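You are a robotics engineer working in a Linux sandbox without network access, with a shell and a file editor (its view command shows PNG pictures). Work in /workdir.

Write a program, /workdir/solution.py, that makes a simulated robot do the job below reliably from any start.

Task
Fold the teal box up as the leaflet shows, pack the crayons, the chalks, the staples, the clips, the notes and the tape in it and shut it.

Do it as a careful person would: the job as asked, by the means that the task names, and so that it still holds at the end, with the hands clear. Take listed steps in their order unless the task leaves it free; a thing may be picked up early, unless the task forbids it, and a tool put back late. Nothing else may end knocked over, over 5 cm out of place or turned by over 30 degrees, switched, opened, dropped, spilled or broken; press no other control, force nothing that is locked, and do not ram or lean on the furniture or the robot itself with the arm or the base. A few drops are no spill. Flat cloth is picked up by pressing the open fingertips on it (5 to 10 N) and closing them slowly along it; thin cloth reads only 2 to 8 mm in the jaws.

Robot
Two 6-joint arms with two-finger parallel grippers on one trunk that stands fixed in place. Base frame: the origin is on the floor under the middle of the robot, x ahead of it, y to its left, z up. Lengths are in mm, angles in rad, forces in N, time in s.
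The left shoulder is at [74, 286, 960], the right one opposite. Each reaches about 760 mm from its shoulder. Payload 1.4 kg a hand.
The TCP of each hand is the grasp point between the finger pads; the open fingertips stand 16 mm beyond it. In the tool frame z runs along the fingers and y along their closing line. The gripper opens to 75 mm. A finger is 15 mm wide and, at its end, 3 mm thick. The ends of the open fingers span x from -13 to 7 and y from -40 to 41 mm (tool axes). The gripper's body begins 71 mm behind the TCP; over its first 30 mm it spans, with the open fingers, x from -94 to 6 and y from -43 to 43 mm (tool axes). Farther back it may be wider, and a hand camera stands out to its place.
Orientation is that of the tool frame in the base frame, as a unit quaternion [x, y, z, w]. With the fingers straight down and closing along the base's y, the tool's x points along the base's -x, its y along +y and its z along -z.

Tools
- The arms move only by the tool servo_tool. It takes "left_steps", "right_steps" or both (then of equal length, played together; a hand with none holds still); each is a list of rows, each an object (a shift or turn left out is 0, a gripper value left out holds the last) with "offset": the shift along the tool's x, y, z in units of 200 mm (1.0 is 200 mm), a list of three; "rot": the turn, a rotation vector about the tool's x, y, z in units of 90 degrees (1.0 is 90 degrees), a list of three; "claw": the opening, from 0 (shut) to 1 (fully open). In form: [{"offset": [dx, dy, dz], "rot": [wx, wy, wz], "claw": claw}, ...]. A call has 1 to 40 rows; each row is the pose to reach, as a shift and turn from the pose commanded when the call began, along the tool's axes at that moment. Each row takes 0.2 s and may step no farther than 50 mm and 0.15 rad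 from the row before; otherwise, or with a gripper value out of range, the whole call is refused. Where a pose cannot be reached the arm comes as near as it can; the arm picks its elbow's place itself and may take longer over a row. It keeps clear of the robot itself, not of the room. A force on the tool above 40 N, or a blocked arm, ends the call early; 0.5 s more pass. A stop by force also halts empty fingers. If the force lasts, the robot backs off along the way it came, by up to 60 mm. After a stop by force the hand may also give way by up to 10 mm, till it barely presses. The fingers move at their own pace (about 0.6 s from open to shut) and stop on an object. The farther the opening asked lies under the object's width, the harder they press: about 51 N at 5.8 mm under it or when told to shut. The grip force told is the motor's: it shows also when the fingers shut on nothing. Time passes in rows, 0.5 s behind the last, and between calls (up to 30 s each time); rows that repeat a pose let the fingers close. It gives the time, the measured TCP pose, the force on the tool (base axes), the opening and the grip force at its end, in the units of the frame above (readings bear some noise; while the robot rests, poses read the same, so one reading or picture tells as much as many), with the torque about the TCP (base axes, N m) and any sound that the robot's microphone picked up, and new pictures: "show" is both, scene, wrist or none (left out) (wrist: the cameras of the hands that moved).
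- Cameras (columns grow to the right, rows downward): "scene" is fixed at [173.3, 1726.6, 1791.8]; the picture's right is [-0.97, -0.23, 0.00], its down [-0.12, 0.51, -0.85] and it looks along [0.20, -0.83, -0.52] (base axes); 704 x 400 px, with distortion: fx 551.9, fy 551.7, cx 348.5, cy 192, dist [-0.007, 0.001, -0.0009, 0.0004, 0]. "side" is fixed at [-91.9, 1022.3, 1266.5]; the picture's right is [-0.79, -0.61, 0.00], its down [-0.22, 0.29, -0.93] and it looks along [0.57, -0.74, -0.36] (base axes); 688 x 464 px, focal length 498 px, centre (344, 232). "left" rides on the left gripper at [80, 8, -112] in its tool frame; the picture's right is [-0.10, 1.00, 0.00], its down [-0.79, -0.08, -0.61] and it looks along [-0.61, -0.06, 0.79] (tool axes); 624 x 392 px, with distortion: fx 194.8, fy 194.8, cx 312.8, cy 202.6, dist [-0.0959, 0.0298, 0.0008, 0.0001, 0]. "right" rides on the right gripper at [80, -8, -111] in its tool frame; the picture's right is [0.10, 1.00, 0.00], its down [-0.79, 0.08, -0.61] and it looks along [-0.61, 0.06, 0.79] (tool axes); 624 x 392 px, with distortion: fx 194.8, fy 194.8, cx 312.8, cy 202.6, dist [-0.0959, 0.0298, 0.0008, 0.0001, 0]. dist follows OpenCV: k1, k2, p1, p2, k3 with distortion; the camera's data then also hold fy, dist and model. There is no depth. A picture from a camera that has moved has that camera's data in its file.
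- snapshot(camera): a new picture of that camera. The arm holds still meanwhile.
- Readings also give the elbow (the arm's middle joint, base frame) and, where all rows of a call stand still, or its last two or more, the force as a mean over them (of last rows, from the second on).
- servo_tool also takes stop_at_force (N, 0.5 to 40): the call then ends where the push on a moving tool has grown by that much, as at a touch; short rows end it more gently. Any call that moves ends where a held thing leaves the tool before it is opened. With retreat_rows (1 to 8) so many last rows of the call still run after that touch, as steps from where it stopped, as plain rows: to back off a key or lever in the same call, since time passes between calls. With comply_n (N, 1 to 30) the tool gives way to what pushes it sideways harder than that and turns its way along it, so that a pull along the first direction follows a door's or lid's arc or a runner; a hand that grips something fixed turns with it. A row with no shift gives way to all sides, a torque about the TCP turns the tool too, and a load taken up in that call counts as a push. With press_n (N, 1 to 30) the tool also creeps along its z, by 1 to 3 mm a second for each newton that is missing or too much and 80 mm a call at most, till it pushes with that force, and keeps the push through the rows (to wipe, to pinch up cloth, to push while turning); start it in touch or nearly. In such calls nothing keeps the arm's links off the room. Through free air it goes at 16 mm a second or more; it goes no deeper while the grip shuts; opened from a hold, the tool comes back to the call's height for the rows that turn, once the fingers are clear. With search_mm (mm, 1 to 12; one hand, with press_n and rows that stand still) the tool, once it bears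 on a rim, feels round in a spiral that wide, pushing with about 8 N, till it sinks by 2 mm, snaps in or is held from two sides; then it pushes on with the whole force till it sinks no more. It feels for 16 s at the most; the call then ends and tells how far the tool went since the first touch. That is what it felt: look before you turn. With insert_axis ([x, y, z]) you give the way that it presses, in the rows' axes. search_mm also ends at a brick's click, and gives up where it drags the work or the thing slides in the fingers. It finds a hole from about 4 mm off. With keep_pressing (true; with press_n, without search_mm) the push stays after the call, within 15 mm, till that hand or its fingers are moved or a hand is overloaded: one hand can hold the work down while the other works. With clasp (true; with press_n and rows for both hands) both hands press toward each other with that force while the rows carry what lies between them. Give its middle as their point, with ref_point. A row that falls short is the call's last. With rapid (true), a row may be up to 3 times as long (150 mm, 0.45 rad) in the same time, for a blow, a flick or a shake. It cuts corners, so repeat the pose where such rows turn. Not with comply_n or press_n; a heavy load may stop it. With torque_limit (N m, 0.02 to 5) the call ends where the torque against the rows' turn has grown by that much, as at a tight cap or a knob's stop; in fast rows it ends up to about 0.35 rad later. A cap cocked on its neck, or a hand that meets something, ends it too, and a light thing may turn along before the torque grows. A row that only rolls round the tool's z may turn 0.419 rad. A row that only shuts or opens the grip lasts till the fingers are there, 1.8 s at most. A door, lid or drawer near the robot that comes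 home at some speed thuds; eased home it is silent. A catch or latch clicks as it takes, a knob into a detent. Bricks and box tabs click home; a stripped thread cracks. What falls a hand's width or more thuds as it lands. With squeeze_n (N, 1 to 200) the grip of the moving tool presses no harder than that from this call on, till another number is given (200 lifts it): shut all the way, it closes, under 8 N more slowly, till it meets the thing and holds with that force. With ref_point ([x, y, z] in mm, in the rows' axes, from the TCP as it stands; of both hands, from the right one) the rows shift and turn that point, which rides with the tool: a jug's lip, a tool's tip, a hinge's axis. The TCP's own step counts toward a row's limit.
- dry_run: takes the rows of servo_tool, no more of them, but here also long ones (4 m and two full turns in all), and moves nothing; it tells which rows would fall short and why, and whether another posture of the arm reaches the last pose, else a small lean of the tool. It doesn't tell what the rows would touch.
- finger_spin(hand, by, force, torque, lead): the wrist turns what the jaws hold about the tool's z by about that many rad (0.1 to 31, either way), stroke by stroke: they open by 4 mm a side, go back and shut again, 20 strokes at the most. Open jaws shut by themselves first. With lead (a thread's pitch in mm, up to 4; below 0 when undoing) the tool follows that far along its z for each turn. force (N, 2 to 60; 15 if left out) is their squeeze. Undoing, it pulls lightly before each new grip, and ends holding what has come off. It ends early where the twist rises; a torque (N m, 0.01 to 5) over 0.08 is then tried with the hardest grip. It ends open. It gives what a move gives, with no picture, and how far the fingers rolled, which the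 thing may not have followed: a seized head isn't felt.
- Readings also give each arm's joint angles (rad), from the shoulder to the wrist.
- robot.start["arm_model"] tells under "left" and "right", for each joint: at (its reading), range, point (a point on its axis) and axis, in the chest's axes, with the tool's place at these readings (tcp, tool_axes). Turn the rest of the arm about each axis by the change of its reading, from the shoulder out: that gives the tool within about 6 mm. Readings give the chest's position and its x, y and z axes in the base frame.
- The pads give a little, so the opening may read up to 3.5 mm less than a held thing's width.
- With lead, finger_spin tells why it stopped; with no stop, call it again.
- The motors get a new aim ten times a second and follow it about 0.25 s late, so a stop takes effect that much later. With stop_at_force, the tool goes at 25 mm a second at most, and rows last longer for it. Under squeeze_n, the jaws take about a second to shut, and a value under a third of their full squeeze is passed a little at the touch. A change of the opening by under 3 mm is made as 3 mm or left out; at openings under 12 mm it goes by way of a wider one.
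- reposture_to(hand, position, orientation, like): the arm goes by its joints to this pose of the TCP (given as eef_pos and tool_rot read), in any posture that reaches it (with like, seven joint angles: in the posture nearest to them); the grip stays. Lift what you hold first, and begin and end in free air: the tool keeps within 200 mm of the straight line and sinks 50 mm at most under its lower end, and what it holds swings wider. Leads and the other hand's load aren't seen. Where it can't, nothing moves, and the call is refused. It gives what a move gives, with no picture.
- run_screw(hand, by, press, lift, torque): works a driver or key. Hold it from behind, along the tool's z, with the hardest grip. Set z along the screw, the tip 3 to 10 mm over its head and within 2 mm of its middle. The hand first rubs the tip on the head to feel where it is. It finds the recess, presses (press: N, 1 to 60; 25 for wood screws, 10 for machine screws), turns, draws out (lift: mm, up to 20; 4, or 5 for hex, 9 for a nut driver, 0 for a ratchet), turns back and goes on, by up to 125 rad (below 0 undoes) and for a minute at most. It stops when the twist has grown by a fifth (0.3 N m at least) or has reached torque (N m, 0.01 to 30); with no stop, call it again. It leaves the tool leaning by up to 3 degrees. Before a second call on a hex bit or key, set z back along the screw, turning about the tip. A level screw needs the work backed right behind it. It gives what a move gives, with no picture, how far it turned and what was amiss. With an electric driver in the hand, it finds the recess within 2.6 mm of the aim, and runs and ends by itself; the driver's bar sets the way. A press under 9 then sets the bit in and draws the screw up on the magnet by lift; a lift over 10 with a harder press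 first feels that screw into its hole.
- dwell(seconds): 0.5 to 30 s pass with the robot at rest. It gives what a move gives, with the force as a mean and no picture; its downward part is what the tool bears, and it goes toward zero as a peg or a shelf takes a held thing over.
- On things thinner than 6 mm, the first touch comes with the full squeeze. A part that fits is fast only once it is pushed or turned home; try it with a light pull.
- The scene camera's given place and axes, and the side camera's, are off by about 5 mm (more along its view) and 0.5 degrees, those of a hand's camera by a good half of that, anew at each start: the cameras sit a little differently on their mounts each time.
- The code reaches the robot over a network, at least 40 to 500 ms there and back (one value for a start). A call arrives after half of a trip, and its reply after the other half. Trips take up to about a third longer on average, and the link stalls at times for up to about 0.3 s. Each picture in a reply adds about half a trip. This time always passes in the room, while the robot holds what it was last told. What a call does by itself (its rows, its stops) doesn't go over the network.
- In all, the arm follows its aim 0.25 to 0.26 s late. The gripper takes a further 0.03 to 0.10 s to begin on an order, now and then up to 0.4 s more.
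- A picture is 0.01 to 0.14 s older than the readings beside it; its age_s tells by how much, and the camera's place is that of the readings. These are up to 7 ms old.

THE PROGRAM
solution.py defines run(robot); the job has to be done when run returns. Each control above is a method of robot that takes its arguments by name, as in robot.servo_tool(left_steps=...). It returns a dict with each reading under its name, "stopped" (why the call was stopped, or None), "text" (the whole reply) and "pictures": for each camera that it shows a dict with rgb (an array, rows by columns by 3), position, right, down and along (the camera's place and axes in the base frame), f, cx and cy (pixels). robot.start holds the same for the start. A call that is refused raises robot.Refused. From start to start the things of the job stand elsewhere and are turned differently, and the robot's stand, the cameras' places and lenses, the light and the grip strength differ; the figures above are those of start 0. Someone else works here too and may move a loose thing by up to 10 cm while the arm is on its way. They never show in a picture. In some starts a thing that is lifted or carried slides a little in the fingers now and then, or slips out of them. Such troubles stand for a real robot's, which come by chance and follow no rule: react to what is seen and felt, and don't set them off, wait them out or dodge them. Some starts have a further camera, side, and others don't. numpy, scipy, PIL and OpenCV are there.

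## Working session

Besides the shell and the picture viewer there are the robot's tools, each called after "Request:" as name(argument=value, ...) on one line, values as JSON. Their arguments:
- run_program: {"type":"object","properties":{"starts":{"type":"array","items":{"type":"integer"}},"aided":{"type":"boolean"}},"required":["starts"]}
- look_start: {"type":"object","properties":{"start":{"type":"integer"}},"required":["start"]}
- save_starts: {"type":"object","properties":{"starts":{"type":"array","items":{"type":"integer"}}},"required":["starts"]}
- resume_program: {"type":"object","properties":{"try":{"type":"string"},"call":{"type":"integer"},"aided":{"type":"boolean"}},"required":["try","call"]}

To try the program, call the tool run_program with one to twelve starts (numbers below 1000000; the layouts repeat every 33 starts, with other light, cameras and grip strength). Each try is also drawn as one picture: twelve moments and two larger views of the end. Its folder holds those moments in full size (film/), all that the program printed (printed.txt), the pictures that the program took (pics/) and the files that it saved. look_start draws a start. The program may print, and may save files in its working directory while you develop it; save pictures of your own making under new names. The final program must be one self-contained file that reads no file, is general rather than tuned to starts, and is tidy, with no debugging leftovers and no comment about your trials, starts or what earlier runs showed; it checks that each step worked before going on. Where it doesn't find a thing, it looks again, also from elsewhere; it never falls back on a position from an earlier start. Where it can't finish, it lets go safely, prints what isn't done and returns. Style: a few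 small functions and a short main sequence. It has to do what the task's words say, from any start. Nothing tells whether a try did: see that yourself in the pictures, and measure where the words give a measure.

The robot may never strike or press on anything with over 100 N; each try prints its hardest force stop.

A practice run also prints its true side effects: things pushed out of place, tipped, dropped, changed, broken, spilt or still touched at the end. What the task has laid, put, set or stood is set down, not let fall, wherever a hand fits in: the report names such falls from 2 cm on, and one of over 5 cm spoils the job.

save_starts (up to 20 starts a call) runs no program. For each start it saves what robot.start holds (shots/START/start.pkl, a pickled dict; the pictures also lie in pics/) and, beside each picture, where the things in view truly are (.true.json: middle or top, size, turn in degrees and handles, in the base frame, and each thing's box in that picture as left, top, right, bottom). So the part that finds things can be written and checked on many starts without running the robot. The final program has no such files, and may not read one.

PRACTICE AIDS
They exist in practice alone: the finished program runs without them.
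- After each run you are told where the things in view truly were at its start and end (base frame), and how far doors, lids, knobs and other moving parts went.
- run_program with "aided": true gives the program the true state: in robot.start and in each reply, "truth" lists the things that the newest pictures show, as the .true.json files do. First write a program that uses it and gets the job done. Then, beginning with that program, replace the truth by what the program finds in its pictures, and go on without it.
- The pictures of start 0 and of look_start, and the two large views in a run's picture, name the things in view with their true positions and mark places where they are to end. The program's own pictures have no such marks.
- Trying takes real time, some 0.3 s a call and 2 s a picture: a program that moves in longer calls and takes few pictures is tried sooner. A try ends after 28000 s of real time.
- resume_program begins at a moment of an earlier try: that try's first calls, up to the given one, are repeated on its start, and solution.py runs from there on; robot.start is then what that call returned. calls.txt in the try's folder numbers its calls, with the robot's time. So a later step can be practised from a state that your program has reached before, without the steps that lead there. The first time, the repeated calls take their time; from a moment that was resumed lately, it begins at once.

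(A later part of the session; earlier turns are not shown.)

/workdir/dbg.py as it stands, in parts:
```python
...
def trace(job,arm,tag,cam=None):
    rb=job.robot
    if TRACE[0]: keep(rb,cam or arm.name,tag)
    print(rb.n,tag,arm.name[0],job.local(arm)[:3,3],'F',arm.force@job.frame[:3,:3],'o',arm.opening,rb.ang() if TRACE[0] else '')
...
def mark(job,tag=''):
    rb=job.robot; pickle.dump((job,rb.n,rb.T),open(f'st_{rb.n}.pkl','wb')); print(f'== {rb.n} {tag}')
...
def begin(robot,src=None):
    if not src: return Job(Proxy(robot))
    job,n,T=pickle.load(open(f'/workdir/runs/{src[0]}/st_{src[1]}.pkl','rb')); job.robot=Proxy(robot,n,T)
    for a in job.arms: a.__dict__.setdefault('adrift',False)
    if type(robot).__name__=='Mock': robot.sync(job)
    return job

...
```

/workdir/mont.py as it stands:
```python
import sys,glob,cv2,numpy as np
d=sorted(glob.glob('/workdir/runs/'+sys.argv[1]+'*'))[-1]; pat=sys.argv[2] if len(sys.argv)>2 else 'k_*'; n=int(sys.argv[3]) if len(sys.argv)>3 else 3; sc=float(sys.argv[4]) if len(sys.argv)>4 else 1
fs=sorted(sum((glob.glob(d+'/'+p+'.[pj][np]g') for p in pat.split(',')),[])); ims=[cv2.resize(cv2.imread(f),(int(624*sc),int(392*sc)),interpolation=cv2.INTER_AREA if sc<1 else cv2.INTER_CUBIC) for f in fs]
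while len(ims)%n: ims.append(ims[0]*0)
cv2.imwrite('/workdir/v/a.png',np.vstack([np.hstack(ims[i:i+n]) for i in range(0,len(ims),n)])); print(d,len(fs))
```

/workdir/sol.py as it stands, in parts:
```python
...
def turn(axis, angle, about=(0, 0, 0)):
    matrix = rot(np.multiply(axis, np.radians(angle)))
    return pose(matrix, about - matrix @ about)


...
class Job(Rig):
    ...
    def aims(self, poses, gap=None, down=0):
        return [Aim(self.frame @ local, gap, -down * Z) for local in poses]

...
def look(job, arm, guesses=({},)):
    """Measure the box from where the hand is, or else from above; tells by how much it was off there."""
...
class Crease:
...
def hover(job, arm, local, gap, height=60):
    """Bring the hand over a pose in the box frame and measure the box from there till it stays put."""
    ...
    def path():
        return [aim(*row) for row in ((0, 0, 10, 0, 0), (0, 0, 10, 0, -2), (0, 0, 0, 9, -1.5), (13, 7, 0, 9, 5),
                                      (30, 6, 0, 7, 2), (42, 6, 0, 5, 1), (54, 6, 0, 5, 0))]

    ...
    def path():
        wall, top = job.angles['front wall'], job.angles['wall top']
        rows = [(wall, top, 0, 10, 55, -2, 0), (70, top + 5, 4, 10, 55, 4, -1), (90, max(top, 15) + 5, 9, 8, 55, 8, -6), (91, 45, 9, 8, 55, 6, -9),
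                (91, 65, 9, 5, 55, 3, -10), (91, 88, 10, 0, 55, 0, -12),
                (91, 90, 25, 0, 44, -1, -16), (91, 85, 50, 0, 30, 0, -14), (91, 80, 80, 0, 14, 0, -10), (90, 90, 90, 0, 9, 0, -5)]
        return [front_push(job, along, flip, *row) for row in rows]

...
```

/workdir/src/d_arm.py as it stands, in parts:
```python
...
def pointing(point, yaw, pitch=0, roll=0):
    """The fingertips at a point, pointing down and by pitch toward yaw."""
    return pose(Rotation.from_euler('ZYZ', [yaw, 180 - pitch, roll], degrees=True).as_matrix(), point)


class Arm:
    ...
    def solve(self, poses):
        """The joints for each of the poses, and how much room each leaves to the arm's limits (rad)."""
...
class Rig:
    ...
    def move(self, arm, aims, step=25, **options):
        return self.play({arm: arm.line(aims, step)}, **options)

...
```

```bash
cd /workdir; cat > solution.py <<'EOF'
import sys; sys.path.insert(0,'/workdir')
from dbg import *
def run(robot):
    job=begin(robot,('059_start15',290)); arm=job.left; rb=job.robot
    job.angles.update({'wall top':74,'inner wall':104})
    def at(z,y=-66): return pointing([0,y,z],90,4,0)
    print(arm.solve(job.frame@at(50)))
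    hover(job,arm,at(50),60,45)
    job.move(arm,job.aims([at(60)]))
    def say(tag):
        trace(job,arm,tag); print('   ',[rb.fresh[k]['now'] for k in ('front wall','wall top','inner wall') if k in rb.fresh])
    for f in (3,8,14,20,26,30):
        job.move(arm,job.aims([at(50)],60,f),step=4,squeeze_n=200); say(f'press {f}')
    job.move(arm,job.aims([at(50),at(110)]))
    look(job,arm); mark(job)
EOF
```

```text
(no output)
```

Request:
resume_program(try="059_start15", call=290, aided=true)

```text
start 15: the program crashed; ended at 647 s after 32 calls; force stops 0; side effects: none; picture: runs/060_start15/film.png
truly, at the start (base frame, mm): teal box middle [409.0, 184.0, 741.0], turned -99.0 degrees; crayons middle [448.0, -168.0, 761.0], turned 40.0 degrees; teal box inside top [410.0, 183.0, 743.0], turned -99.0 degrees; chalks middle [532.0, -97.0, 761.0], turned 40.0 degrees; staples middle [504.0, -235.0, 760.0], turned 40.0 degrees; clips middle [589.0, -165.0, 761.0], turned 40.0 degrees; notes middle [561.0, -303.0, 761.0], turned 40.0 degrees; tape middle [645.0, -232.0, 761.0], turned 40.0 degrees; teal box right front ear middle [290.0, 73.0, 741.0], turned to -0.0 degrees (shut 90.0, open 0.0); teal box right side middle [387.0, 56.0, 741.0], turned to 0.0 degrees (shut 90.0, open 0.0); teal box front wall middle [313.0, 200.0, 741.0], turned to -0.0 degrees (shut 90.0, open 0.0); teal box wall top middle [288.0, 204.0, 741.0], turned to -0.0 degrees (shut 90.0, open 0.0); teal box inner wall middle [263.0, 208.0, 741.0], turned to -0.0 degrees (shut 90.0, open 0.0); teal box right back ear middle [482.0, 41.0, 741.0], turned to 0.0 degrees (shut 90.0, open 0.0); teal box back wall middle [504.0, 168.0, 741.0], turned to -0.0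 degrees (shut 90.0, open 0.0); teal box left front ear middle [332.0, 327.0, 741.0], turned to -0.0 degrees (shut 90.0, open 0.0)
truly, at the end (base frame, mm): teal box middle [482.0, 137.0, 741.0], turned -88.0 degrees; crayons middle [448.0, -168.0, 761.0], turned 40.0 degrees; teal box inside top [484.0, 137.0, 743.0], turned -88.0 degrees; chalks middle [532.0, -97.0, 761.0], turned 40.0 degrees; staples middle [504.0, -235.0, 760.0], turned 40.0 degrees; clips middle [589.0, -165.0, 761.0], turned 40.0 degrees; notes middle [561.0, -303.0, 761.0], turned 40.0 degrees; tape middle [645.0, -232.0, 761.0], turned 40.0 degrees; teal box wall top middle [411.0, 135.0, 787.0], turned to 74.4 degrees (shut 90.0, open 0.0); teal box inner wall middle [415.0, 135.0, 766.0], turned to 104.3 degrees (shut 90.0, open 0.0); teal box front wall middle [408.0, 135.0, 764.0], turned to 89.6 degrees (shut 90.0, open 0.0); teal box left side middle [479.0, 243.0, 764.0], turned to 90.1 degrees (shut 90.0, open 0.0); teal box right side middle [485.0, 30.0, 764.0], turned to 90.2 degrees (shut 90.0, open 0.0); teal box back wall middle [579.0, 139.0, 741.0], turned to 0.0 degrees (shut 90.0, open 0.0); teal box left back ear middle [568.0, 263.0, 764.0], turned to -42.4 degrees (shut 90.0, open 0.0); teal box right back ear middle [574.0, 15.0, 764.0], turned to -44.9 degrees (shut 90.0, open 0.0)
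truly, parts that move: teal box right front ear turns from 90 (shut) to 0 (open) degrees: -0 at the start, -0 to -0 on the way, -0 at the end; teal box right side turns from 90 (shut) to 0 (open) degrees: 0 at the start, 0 to 90.2 on the way, 90.2 at the end; teal box front wall turns from 90 (shut) to 0 (open) degrees: -0 at the start, -0 to 90 on the way, 89.6 at the end; teal box wall top turns from 90 (shut) to 0 (open) degrees: -0 at the start, -0 to 74.4 on the way, 74.4 at the end; teal box inner wall turns from 90 (shut) to 0 (open) degrees: -0 at the start, -0 to 109.8 on the way, 104.3 at the end; teal box right back ear turns from 90 (shut) to 0 (open) degrees: 0 at the start, -44.9 to 0 on the way, -44.9 at the end; teal box back wall turns from 90 (shut) to 0 (open) degrees: -0 at the start, -0.4 to 0.1 on the way, 0 at the end; teal box left front ear turns from 90 (shut) to 0 (open) degrees: -0 at the start, -0 to -0 on the way, -0 at the end
(array([0.4, 0.7, 1.6, 0.7, 1.6, 0.4]), np.float64(0.793746722455463))
293 seel BAD 0.42/0.01 d[0. 0. 0.] fw:88 wt:74 iw:104 rs:93 rfe:90 rbe:-46 ls:93 lfe:90 lbe:-43 | wt:74 iw:104 fw:90 ls:90 rs:90 lbe:-42 rbe:-45 box 482,137,741 -88 t0
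297 seel ok 0.84/0.02 d[ 2.5  1.3 -1.4] fw:85 wt:74 iw:104 rs:91 rfe:90 rbe:-46 ls:89 lfe:90 lbe:-42 | wt:74 iw:104 fw:90 rs:90 ls:90 rbe:-45 lbe:-42 box 482,137,741 -88 t0
301 seel BAD 0.39/0.02 d[-0.  0.  0.] fw:84 wt:74 iw:104 rs:91 rfe:90 rbe:-46 ls:90 lfe:90 lbe:-42 | wt:74 iw:104 fw:90 rs:90 ls:90 rbe:-45 lbe:-42 box 482,137,741 -88 t0
305 seel ok 0.79/0.01 d[ 0.9 -0.2 -0.3] fw:84 wt:73 iw:104 rs:91 rfe:90 rbe:-46 ls:89 lfe:90 lbe:-42 | wt:74 iw:104 fw:90 ls:90 rs:90 lbe:-42 rbe:-45 box 482,137,741 -88 t0
309 seel BAD 0.40/0.02 d[ 0. -0.  0.] fw:82 wt:72 iw:104 rs:90 rfe:90 rbe:-46 ls:89 lfe:90 lbe:-42 | wt:74 iw:104 fw:90 rs:90 ls:90 rbe:-45 lbe:-42 box 482,137,741 -88 t0
313 seel ok 0.77/0.01 d[ 0.1 -0.2 -0.9] fw:85 wt:71 iw:104 rs:91 rfe:90 rbe:-46 ls:89 lfe:90 lbe:-42 | wt:74 iw:104 fw:90 rs:90 ls:90 lbe:-42 rbe:-45 box 482,137,741 -88 t0
317 seel BAD 0.40/0.02 d[ 0.  0. -0.] fw:83 wt:71 iw:104 rs:90 rfe:90 rbe:-46 ls:90 lfe:90 lbe:-42 | wt:74 iw:104 fw:90 ls:90 rs:90 lbe:-42 rbe:-45 box 482,137,741 -88 t0
321 seel ok 0.81/0.01 d[-0.3 -0.   0.2] fw:85 wt:69 iw:104 rs:91 rfe:90 rbe:-46 ls:89 lfe:90 lbe:-42 | wt:74 iw:104 fw:90 rs:90 ls:90 rbe:-45 lbe:-42 box 482,137,741 -88 t0
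Traceback (most recent call last):
  File "solution.py", line 8, in run
    hover(job,arm,at(50),60,45)
    ~~~~~^^^^^^^^^^^^^^^^^^^^^^
  File "/workdir/sol.py", line 803, in hover
    raise Failed('the box does not lie still')
sol.Failed: the box does not lie still
```

```bash
cd /workdir; python3 mont.py 060 'k_293*,k_297*' 2 1.2; sed -i "s/    hover(job,arm,at(50),60,45)/    job.angles['front wall']=90; job.travel(arm,job.frame@at(95),60)/; s/    look(job,arm); mark(job)/    mark(job)/" solution.py
```

```text
/workdir/runs/060_start15 2
```

View /workdir/v/a.png

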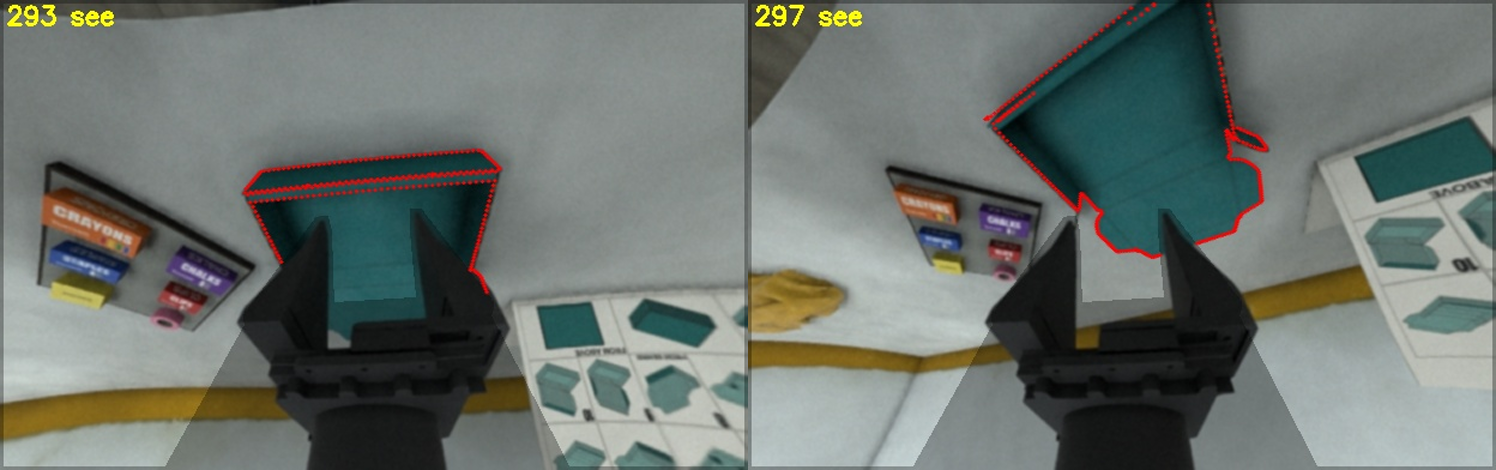

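Request:
resume_program(try="059_start15", call=290, aided=true)

```text
start 15: the program ran to its end; ended at 613 s after 15 calls; force stops 0; side effects: none; picture: runs/061_start15/film.png
truly, at the start (base frame, mm): teal box middle [409.0, 184.0, 741.0], turned -99.0 degrees; crayons middle [448.0, -168.0, 761.0], turned 40.0 degrees; teal box inside top [410.0, 183.0, 743.0], turned -99.0 degrees; chalks middle [532.0, -97.0, 761.0], turned 40.0 degrees; staples middle [504.0, -235.0, 760.0], turned 40.0 degrees; clips middle [589.0, -165.0, 761.0], turned 40.0 degrees; notes middle [561.0, -303.0, 761.0], turned 40.0 degrees; tape middle [645.0, -232.0, 761.0], turned 40.0 degrees; teal box right front ear middle [290.0, 73.0, 741.0], turned to -0.0 degrees (shut 90.0, open 0.0); teal box right side middle [387.0, 56.0, 741.0], turned to 0.0 degrees (shut 90.0, open 0.0); teal box front wall middle [313.0, 200.0, 741.0], turned to -0.0 degrees (shut 90.0, open 0.0); teal box wall top middle [288.0, 204.0, 741.0], turned to -0.0 degrees (shut 90.0, open 0.0); teal box inner wall middle [263.0, 208.0, 741.0], turned to -0.0 degrees (shut 90.0, open 0.0); teal box right back ear middle [482.0, 41.0, 741.0], turned to 0.0 degrees (shut 90.0, open 0.0); teal box back wall middle [504.0, 168.0, 741.0], turned to -0.0 degrees (shut 90.0, open 0.0); teal box left front ear middle [332.0, 327.0, 741.0], turned to -0.0 degrees (shut 90.0, open 0.0)
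truly, at the end (base frame, mm): teal box middle [482.0, 137.0, 742.0], turned -88.0 degrees; crayons middle [448.0, -168.0, 761.0], turned 40.0 degrees; teal box inside top [484.0, 137.0, 743.0], turned -88.0 degrees; chalks middle [532.0, -97.0, 761.0], turned 40.0 degrees; staples middle [504.0, -235.0, 760.0], turned 40.0 degrees; clips middle [589.0, -165.0, 761.0], turned 40.0 degrees; notes middle [561.0, -303.0, 761.0], turned 40.0 degrees; tape middle [645.0, -232.0, 761.0], turned 40.0 degrees; teal box wall top middle [411.0, 135.0, 787.0], turned to 86.3 degrees (shut 90.0, open 0.0); teal box inner wall middle [415.0, 135.0, 765.0], turned to 92.7 degrees (shut 90.0, open 0.0); teal box front wall middle [408.0, 135.0, 764.0], turned to 89.4 degrees (shut 90.0, open 0.0); teal box right side middle [485.0, 30.0, 764.0], turned to 90.2 degrees (shut 90.0, open 0.0); teal box left side middle [479.0, 243.0, 764.0], turned to 90.1 degrees (shut 90.0, open 0.0); teal box back wall middle [579.0, 139.0, 742.0], turned to -0.1 degrees (shut 90.0, open 0.0); teal box right back ear middle [574.0, 15.0, 764.0], turned to -44.9 degrees (shut 90.0, open 0.0); teal box left back ear middle [568.0, 263.0, 764.0], turned to -42.4 degrees (shut 90.0, open 0.0)
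truly, parts that move: teal box right front ear turns from 90 (shut) to 0 (open) degrees: -0 at the start, -0 to -0 on the way, -0 at the end; teal box right side turns from 90 (shut) to 0 (open) degrees: 0 at the start, 0 to 90.2 on the way, 90.2 at the end; teal box front wall turns from 90 (shut) to 0 (open) degrees: -0 at the start, -0 to 89.6 on the way, 89.4 at the end; teal box wall top turns from 90 (shut) to 0 (open) degrees: -0 at the start, -0 to 86.3 on the way, 86.3 at the end; teal box inner wall turns from 90 (shut) to 0 (open) degrees: -0 at the start, -0 to 104.3 on the way, 92.7 at the end; teal box right back ear turns from 90 (shut) to 0 (open) degrees: 0 at the start, -44.9 to 0 on the way, -44.9 at the end; teal box back wall turns from 90 (shut) to 0 (open) degrees: -0 at the start, -0.5 to -0 on the way, -0.1 at the end; teal box left front ear turns from 90 (shut) to 0 (open) degrees: -0 at the start, -0 to -0 on the way, -0 at the end
(array([0.4, 0.7, 1.6, 0.7, 1.6, 0.4]), np.float64(0.793746722455463))
  ! 293 ['heard: click, click']
294 press 3 l [ -1.9 -68.2  50.6] F [-0.3  1.   5.1] o 59.5 wt:81 iw:98 fw:90 ls:90 rs:90 lbe:-42 rbe:-45 box 482,137,741 -88 t0
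    [89.5, 80.6, 98.4]
296 press 8 l [ -1.4 -69.   48.9] F [-1.9 -0.  11.8] o 59.5 wt:81 iw:98 fw:90 ls:90 rs:90 lbe:-42 rbe:-45 box 482,137,741 -88 t0
    [89.5, 80.6, 98.4]
298 press 14 l [ -2.  -69.2  48.2] F [-1.4 -0.5 15.2] o 59.5 wt:82 iw:96 fw:89 ls:90 rs:90 lbe:-42 rbe:-45 box 482,137,741 -88 t0
    [89.4, 82.5, 96.5]
300 press 20 l [ -1.5 -70.   46.1] F [-2.3  0.6 21.3] o 59.5 wt:86 iw:93 fw:89 ls:90 rs:90 lbe:-42 rbe:-45 box 482,137,742 -88 t0
    [89.4, 85.9, 93.2]
302 press 26 l [ -1.5 -71.2  45.1] F [-2.8 -0.1 25.7] o 59.5 wt:86 iw:93 fw:89 ls:90 rs:90 lbe:-42 rbe:-45 box 482,137,742 -88 t0
    [89.4, 86.2, 92.9]
304 press 30 l [ -2.7 -73.6  41.6] F [-1.4  1.5 28.6] o 59.5 wt:86 iw:93 fw:89 ls:90 rs:90 lbe:-42 rbe:-45 box 482,137,742 -88 t0
    [89.4, 86.3, 92.8]
== 305
```

```bash
cd /workdir
cat > solution.py <<'EOF'
import sys; sys.path.insert(0,'/workdir')
from dbg import *
def run(robot):
    job=begin(robot,('055_start15',265)); arm=job.left; rb=job.robot
    job.angles.update({'wall top':70,'inner wall':108})
    def at(z,pitch=20,y=-68): return pointing([-10,y,z],90,0,90)@turn(Y,-20)@turn(Y,20-pitch,np.array([0,0,-15.]))
    hover(job,arm,at(16),34,60)
    job.move(arm,job.aims([at(60),at(16)]),step=8)
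    def say(tag):
        trace(job,arm,tag); print('   ',[rb.fresh[k]['now'] for k in ('front wall','wall top','inner wall') if k in rb.fresh])
    job.move(arm,job.aims([at(16)]*6,0,0),squeeze_n=24); say(f'sq 24')
    job.move(arm,job.aims([at(16)]*2,0,20)); say(f'down 20')
    for p in (32,8,32,8,20):
        job.move(arm,job.aims([at(16,p)],0,20),step=10); say(f'rock {p}')
    job.move(arm,job.aims([at(16)]*2,0,0)+job.aims([at(16)]*4,60,0),squeeze_n=200); say('open')
    job.move(arm,job.aims([at(90)]))
    mark(job)
EOF
```

```text
(no output)
```

Request:
resume_program(try="055_start15", call=265, aided=true)

```text
start 15: the program ran to its end; ended at 591 s after 21 calls; force stops 0; side effects: none; picture: runs/062_start15/film.png
truly, at the start (base frame, mm): teal box middle [409.0, 184.0, 741.0], turned -99.0 degrees; crayons middle [448.0, -168.0, 761.0], turned 40.0 degrees; teal box inside top [410.0, 183.0, 743.0], turned -99.0 degrees; chalks middle [532.0, -97.0, 761.0], turned 40.0 degrees; staples middle [504.0, -235.0, 760.0], turned 40.0 degrees; clips middle [589.0, -165.0, 761.0], turned 40.0 degrees; notes middle [561.0, -303.0, 761.0], turned 40.0 degrees; tape middle [645.0, -232.0, 761.0], turned 40.0 degrees; teal box right front ear middle [290.0, 73.0, 741.0], turned to -0.0 degrees (shut 90.0, open 0.0); teal box right side middle [387.0, 56.0, 741.0], turned to 0.0 degrees (shut 90.0, open 0.0); teal box front wall middle [313.0, 200.0, 741.0], turned to -0.0 degrees (shut 90.0, open 0.0); teal box wall top middle [288.0, 204.0, 741.0], turned to -0.0 degrees (shut 90.0, open 0.0); teal box inner wall middle [263.0, 208.0, 741.0], turned to -0.0 degrees (shut 90.0, open 0.0); teal box right back ear middle [482.0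, 41.0, 741.0], turned to 0.0 degrees (shut 90.0, open 0.0); teal box back wall middle [504.0, 168.0, 741.0], turned to -0.0 degrees (shut 90.0, open 0.0); teal box left front ear middle [332.0, 327.0, 741.0], turned to -0.0 degrees (shut 90.0, open 0.0)
truly, at the end (base frame, mm): teal box middle [477.0, 136.0, 741.0], turned -89.0 degrees; crayons middle [448.0, -168.0, 761.0], turned 40.0 degrees; teal box inside top [479.0, 136.0, 743.0], turned -89.0 degrees; chalks middle [532.0, -97.0, 761.0], turned 40.0 degrees; staples middle [504.0, -235.0, 760.0], turned 40.0 degrees; clips middle [589.0, -165.0, 761.0], turned 40.0 degrees; notes middle [561.0, -303.0, 761.0], turned 40.0 degrees; tape middle [645.0, -232.0, 761.0], turned 40.0 degrees; teal box wall top middle [406.0, 135.0, 787.0], turned to 79.4 degrees (shut 90.0, open 0.0); teal box inner wall middle [410.0, 135.0, 766.0], turned to 99.5 degrees (shut 90.0, open 0.0); teal box front wall middle [403.0, 135.0, 764.0], turned to 89.5 degrees (shut 90.0, open 0.0); teal box left front ear middle [405.0, 213.0, 764.0], turned to 89.6 degrees (shut 90.0, open 0.0); teal box left side middle [476.0, 242.0, 764.0], turned to 90.1 degrees (shut 90.0, open 0.0); teal box right side middle [479.0, 30.0, 764.0], turned to 90.2 degrees (shut 90.0, open 0.0); teal box back wall middle [574.0, 138.0, 742.0], turned to 0.1 degrees (shut 90.0, open 0.0); teal box left back ear middle [565.0, 261.0, 764.0], turned to -42.4 degrees (shut 90.0, open 0.0)
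truly, parts that move: teal box right front ear turns from 90 (shut) to 0 (open) degrees: -0 at the start, -0 to -0 on the way, -0 at the end; teal box right side turns from 90 (shut) to 0 (open) degrees: 0 at the start, 0 to 90.2 on the way, 90.2 at the end; teal box front wall turns from 90 (shut) to 0 (open) degrees: -0 at the start, -0 to 90 on the way, 89.5 at the end; teal box wall top turns from 90 (shut) to 0 (open) degrees: -0 at the start, -0 to 79.8 on the way, 79.4 at the end; teal box inner wall turns from 90 (shut) to 0 (open) degrees: -0 at the start, -0 to 109.4 on the way, 99.5 at the end; teal box right back ear turns from 90 (shut) to 0 (open) degrees: 0 at the start, -44.9 to 0 on the way, -44.9 at the end; teal box back wall turns from 90 (shut) to 0 (open) degrees: -0 at the start, -0.3 to 0.1 on the way, 0.1 at the end; teal box left front ear turns from 90 (shut) to 0 (open) degrees: -0 at the start, -0 to 89.6 on the way, 89.6 at the end
268 seel ok 0.74/0.01 d[-0.4  0.3 -0.2] fw:90 wt:70 iw:108 rs:92 rfe:90 rbe:-47 ls:89 lfe:90 lbe:-43 | wt:70 iw:108 fw:90 ls:90 rs:90 lbe:-42 rbe:-45 box 479,137,741 -88 t0
271 sq 24 l [-10.5 -70.7  13. ] F [-0.  -0.5  0.2] o 8.7 iw:109 fw:90 wt:71 lfe:90 ls:90 rs:90 lbe:-42 box 478,137,742 -89 t0
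    [90.0, 70.7, 109.4]
273 down 20 l [-12.3 -73.8   9.8] F [ 0.8 -0.2 18.4] o 9.0 iw:106 fw:90 wt:74 lfe:90 ls:90 rs:90 lbe:-42 box 478,137,742 -89 t0
    [89.8, 74.2, 106.1]
275 rock 32 l [-11.2 -73.6   9. ] F [ 3.3  2.6 14.1] o 9.0 fw:90 iw:104 wt:76 lfe:90 ls:90 rs:90 lbe:-42 box 478,137,742 -89 t0
    [89.7, 76.4, 104.0]
277 rock 8 l [-13.1 -73.7   7.2] F [-1.7 -1.1 15.8] o 9.0 fw:90 iw:102 wt:78 lfe:90 ls:90 rs:90 lbe:-42 box 478,137,741 -89 t0
    [90.0, 78.3, 102.2]
279 rock 32 l [-13.1 -74.1   6.1] F [ 3.4  2.7 12.3] o 9.0 fw:90 iw:101 wt:79 lfe:90 ls:90 rs:90 lbe:-42 box 477,137,742 -89 t0
    [89.6, 79.0, 101.4]
281 rock 8 l [-14.1 -75.    5.1] F [-1.1 -0.7 14.4] o 9.0 fw:90 iw:101 wt:80 lfe:90 ls:90 rs:90 lbe:-42 box 477,137,741 -89 t0
    [90.0, 79.8, 100.7]
  ! 282 ['heard: click, click']
283 rock 20 l [-16.1 -74.8   4.7] F [ 2.6  0.5 13.6] o 9.3 fw:90 iw:101 wt:80 lfe:90 ls:90 rs:90 lbe:-42 box 477,137,741 -89 t0
    [89.7, 79.8, 100.6]
285 open l [-12.1 -70.8  12.7] F [ 0.6  1.4 -2. ] o 59.5 fw:90 iw:100 wt:79 lfe:90 ls:90 rs:90 lbe:-42 box 477,136,741 -89 t0
    [89.5, 79.4, 99.5]
== 286
```

```bash
cd /workdir
cat cases.py dv.py; ls runs | tr '\n' ' '; ls runs/*/m_*.pkl | wc -l; cat runs/060_start15/pics/$(ls runs/060_start15/pics | head -1) | head -c 700
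```

```text
"""saved measurements as offline test cases"""
from dbg import *
import dv,glob,os,re
TN={'left wing':'left lid wing','right wing':'right lid wing','tuck':'lid flap'}
def cases(pat):
    for d in sorted(glob.glob('/workdir/runs/'+pat+'*')):
        ms=sorted(glob.glob(d+'/m_*.pkl')); pics=[p for p in sorted(glob.glob(d+'/pics/*.png'),key=lambda p:int(os.path.basename(p).split('_')[0])) if re.search('left|right',p)]
        cams=[dv.loadpic(p) for p in pics]
        for m in ms:
            P,clear,before,r,T,tip=pickle.load(open(m,'rb'))[:6]; n=int(m[-7:-4])
            ks=sorted(int(os.path.basename(k)[2:5]) for k in glob.glob(d+'/k_*.jpg')); 
            i=len(cams)-len(ks)+ks.index(n)
            v=View(cams[i]); assert norm(v.pose[:3,3]-P[:3,3])<60,(m,v.pose,P)
            v.pose=P; v.clear=np.unpackbits(clear)[:v.teal.size].reshape(v.teal.shape)
            ang={k:T.get(TN.get(k,k),{}).get('now',0) for k in NAMES}
            yield os.path.basename(d)[:3]+f'/{n}',v,before,r,ang,T,tip
if __name__=='__main__':
    for tag,v,before,r,ang,T,tip in cases(sys.argv[1]):
        px=np.argwhere(v.clear[::3,::3])[:,::-1]*3; rays=v.rays(px); teal=v.teal[px[:,1],px[:,0]]
        d,e=cast(inv(v.pose)@r[0]@panel_frames(r[1]),rays)
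        spot=apply(inv(r[0]),v.on_plane(px,TABLE)); near=(abs(spot[:,0])<190)&(spot[:,1]>-210)&(spot[:,1]<330)
        err={SH(k):round(r[1][k]-ang[k]) for k in NAMES if abs(r[1][k]-ang[k])>7}
        print(tag,f'share {r[3]:.2f} miss {(e&~teal).sum()/e.sum():.3f} extra {(teal&near&(d>1e8)).sum()/e.sum():.3f}',err)
import numpy as np, cv2, json, pickle, glob
from scipy.spatial.transform import Rotation as Rot
np.set_printoptions(precision=2,suppress=True,linewidth=200)
def loadpic(f):
    c=json.load(open(f.replace('.png','.json'))); c={k:(np.array(v) if isinstance(v,list) else v) for k,v in c.items()}
    c['rgb']=cv2.imread(f)[:,:,::-1].copy(); return c
def camT(c):
    T=np.eye(4); R=np.array([c['right'],c['down'],c['along']]).T
    u,_,v=np.linalg.svd(R); T[:3,:3]=u@v; T[:3,3]=c['position']; return T
def proj(c,T,P):
    q=(np.asarray(P,float)-T[:3,3])@T[:3,:3]; z=np.maximum(q[...,2],1e-3)
    x,y=q[...,0]/z,q[...,1]/z; r=x*x+y*y
    k1,k2,p1,p2,k3=c.get('dist',np.zeros(5)); g=1+k1*r+k2*r*r+k3*r**3
    u=x*g+2*p1*x*y+p2*(r+2*x*x); v=y*g+p1*(r+2*y*y)+2*p2*x*y
    return np.stack([u*c['f']+c['cx'],v*c.get('fy',c['f'])+c['cy']],-1)
def truth(s):
    T={}
    for f in glob.glob(f'/workdir/shots/{s}/pics/*.true.json'):
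        for t in json.load(open(f))['things']: T[t['name']]=t
    return T
def boxT(x,y,yaw,z=740):
    T=np.eye(4); T[:3,:3]=Rot.from_euler('z',yaw,degrees=True).as_matrix(); T[:3,3]=[x,y,z]; return T
def rectify(c,T,x0,x1,y0,y1,s,z):
    X,Y=np.meshgrid(np.arange(x0,x1,1/s),np.arange(y1,y0,-1/s))
    uv=proj(c,T,np.stack([X,Y,X*0+z],-1)).astype(np.float32)
    return cv2.remap(c['rgb'],uv[...,0],uv[...,1],cv2.INTER_CUBIC)
def save(f,im,g=1): cv2.imwrite(f,np.clip(im[:,:,::-1]*float(g),0,255).astype(np.uint8))
def tile(ims,n):
    ims=list(ims)
    while len(ims)%n: ims.append(ims[0]*0)
    return np.vstack([np.hstack(ims[i:i+n]) for i in range(0,len(ims),n)])
003_start0 004_start23 004_start31 005_start23 006_start23 007_start23 008_start23 009_start23 010_start23 011_start23 012_start15 013_start15 014_start15 015_start15 016_start15 017_start15 018_start15 019_start15 020_start15 021_start15 022_start15 023_start15 023_start21 023_start9 024_start15 024_start21 025_start15 026_start15 027_start15 028_start15 029_start15 030_start15 031_start15 032_start15 033_start15 034_start15 035_start15 036_start15 037_start15 038_start15 039_start15 040_start15 041_start15 042_start15 043_start15 044_start15 045_start15 046_start15 047_start15 048_start15 049_start15 050_start15 051_start15 052_start15 053_start15 054_start15 055_start15 056_start15 057_start15 058_start15 059_start15 060_start15 061_start15 062_start15 223
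{"position": [411.2, 257.3, 919.7], "right": [0.9959, -0.0612, 0.0674], "down": [-0.0892, -0.5077, 0.8569], "along": [-0.0183, -0.8593, -0.5111], "f": 194.8, "cx": 312.8, "cy": 202.6, "fy": 194.8, "dist": [-0.0959, 0.0298, 0.0008, 0.0001, 0], "model": "radial", "age_s": 0.021}
```

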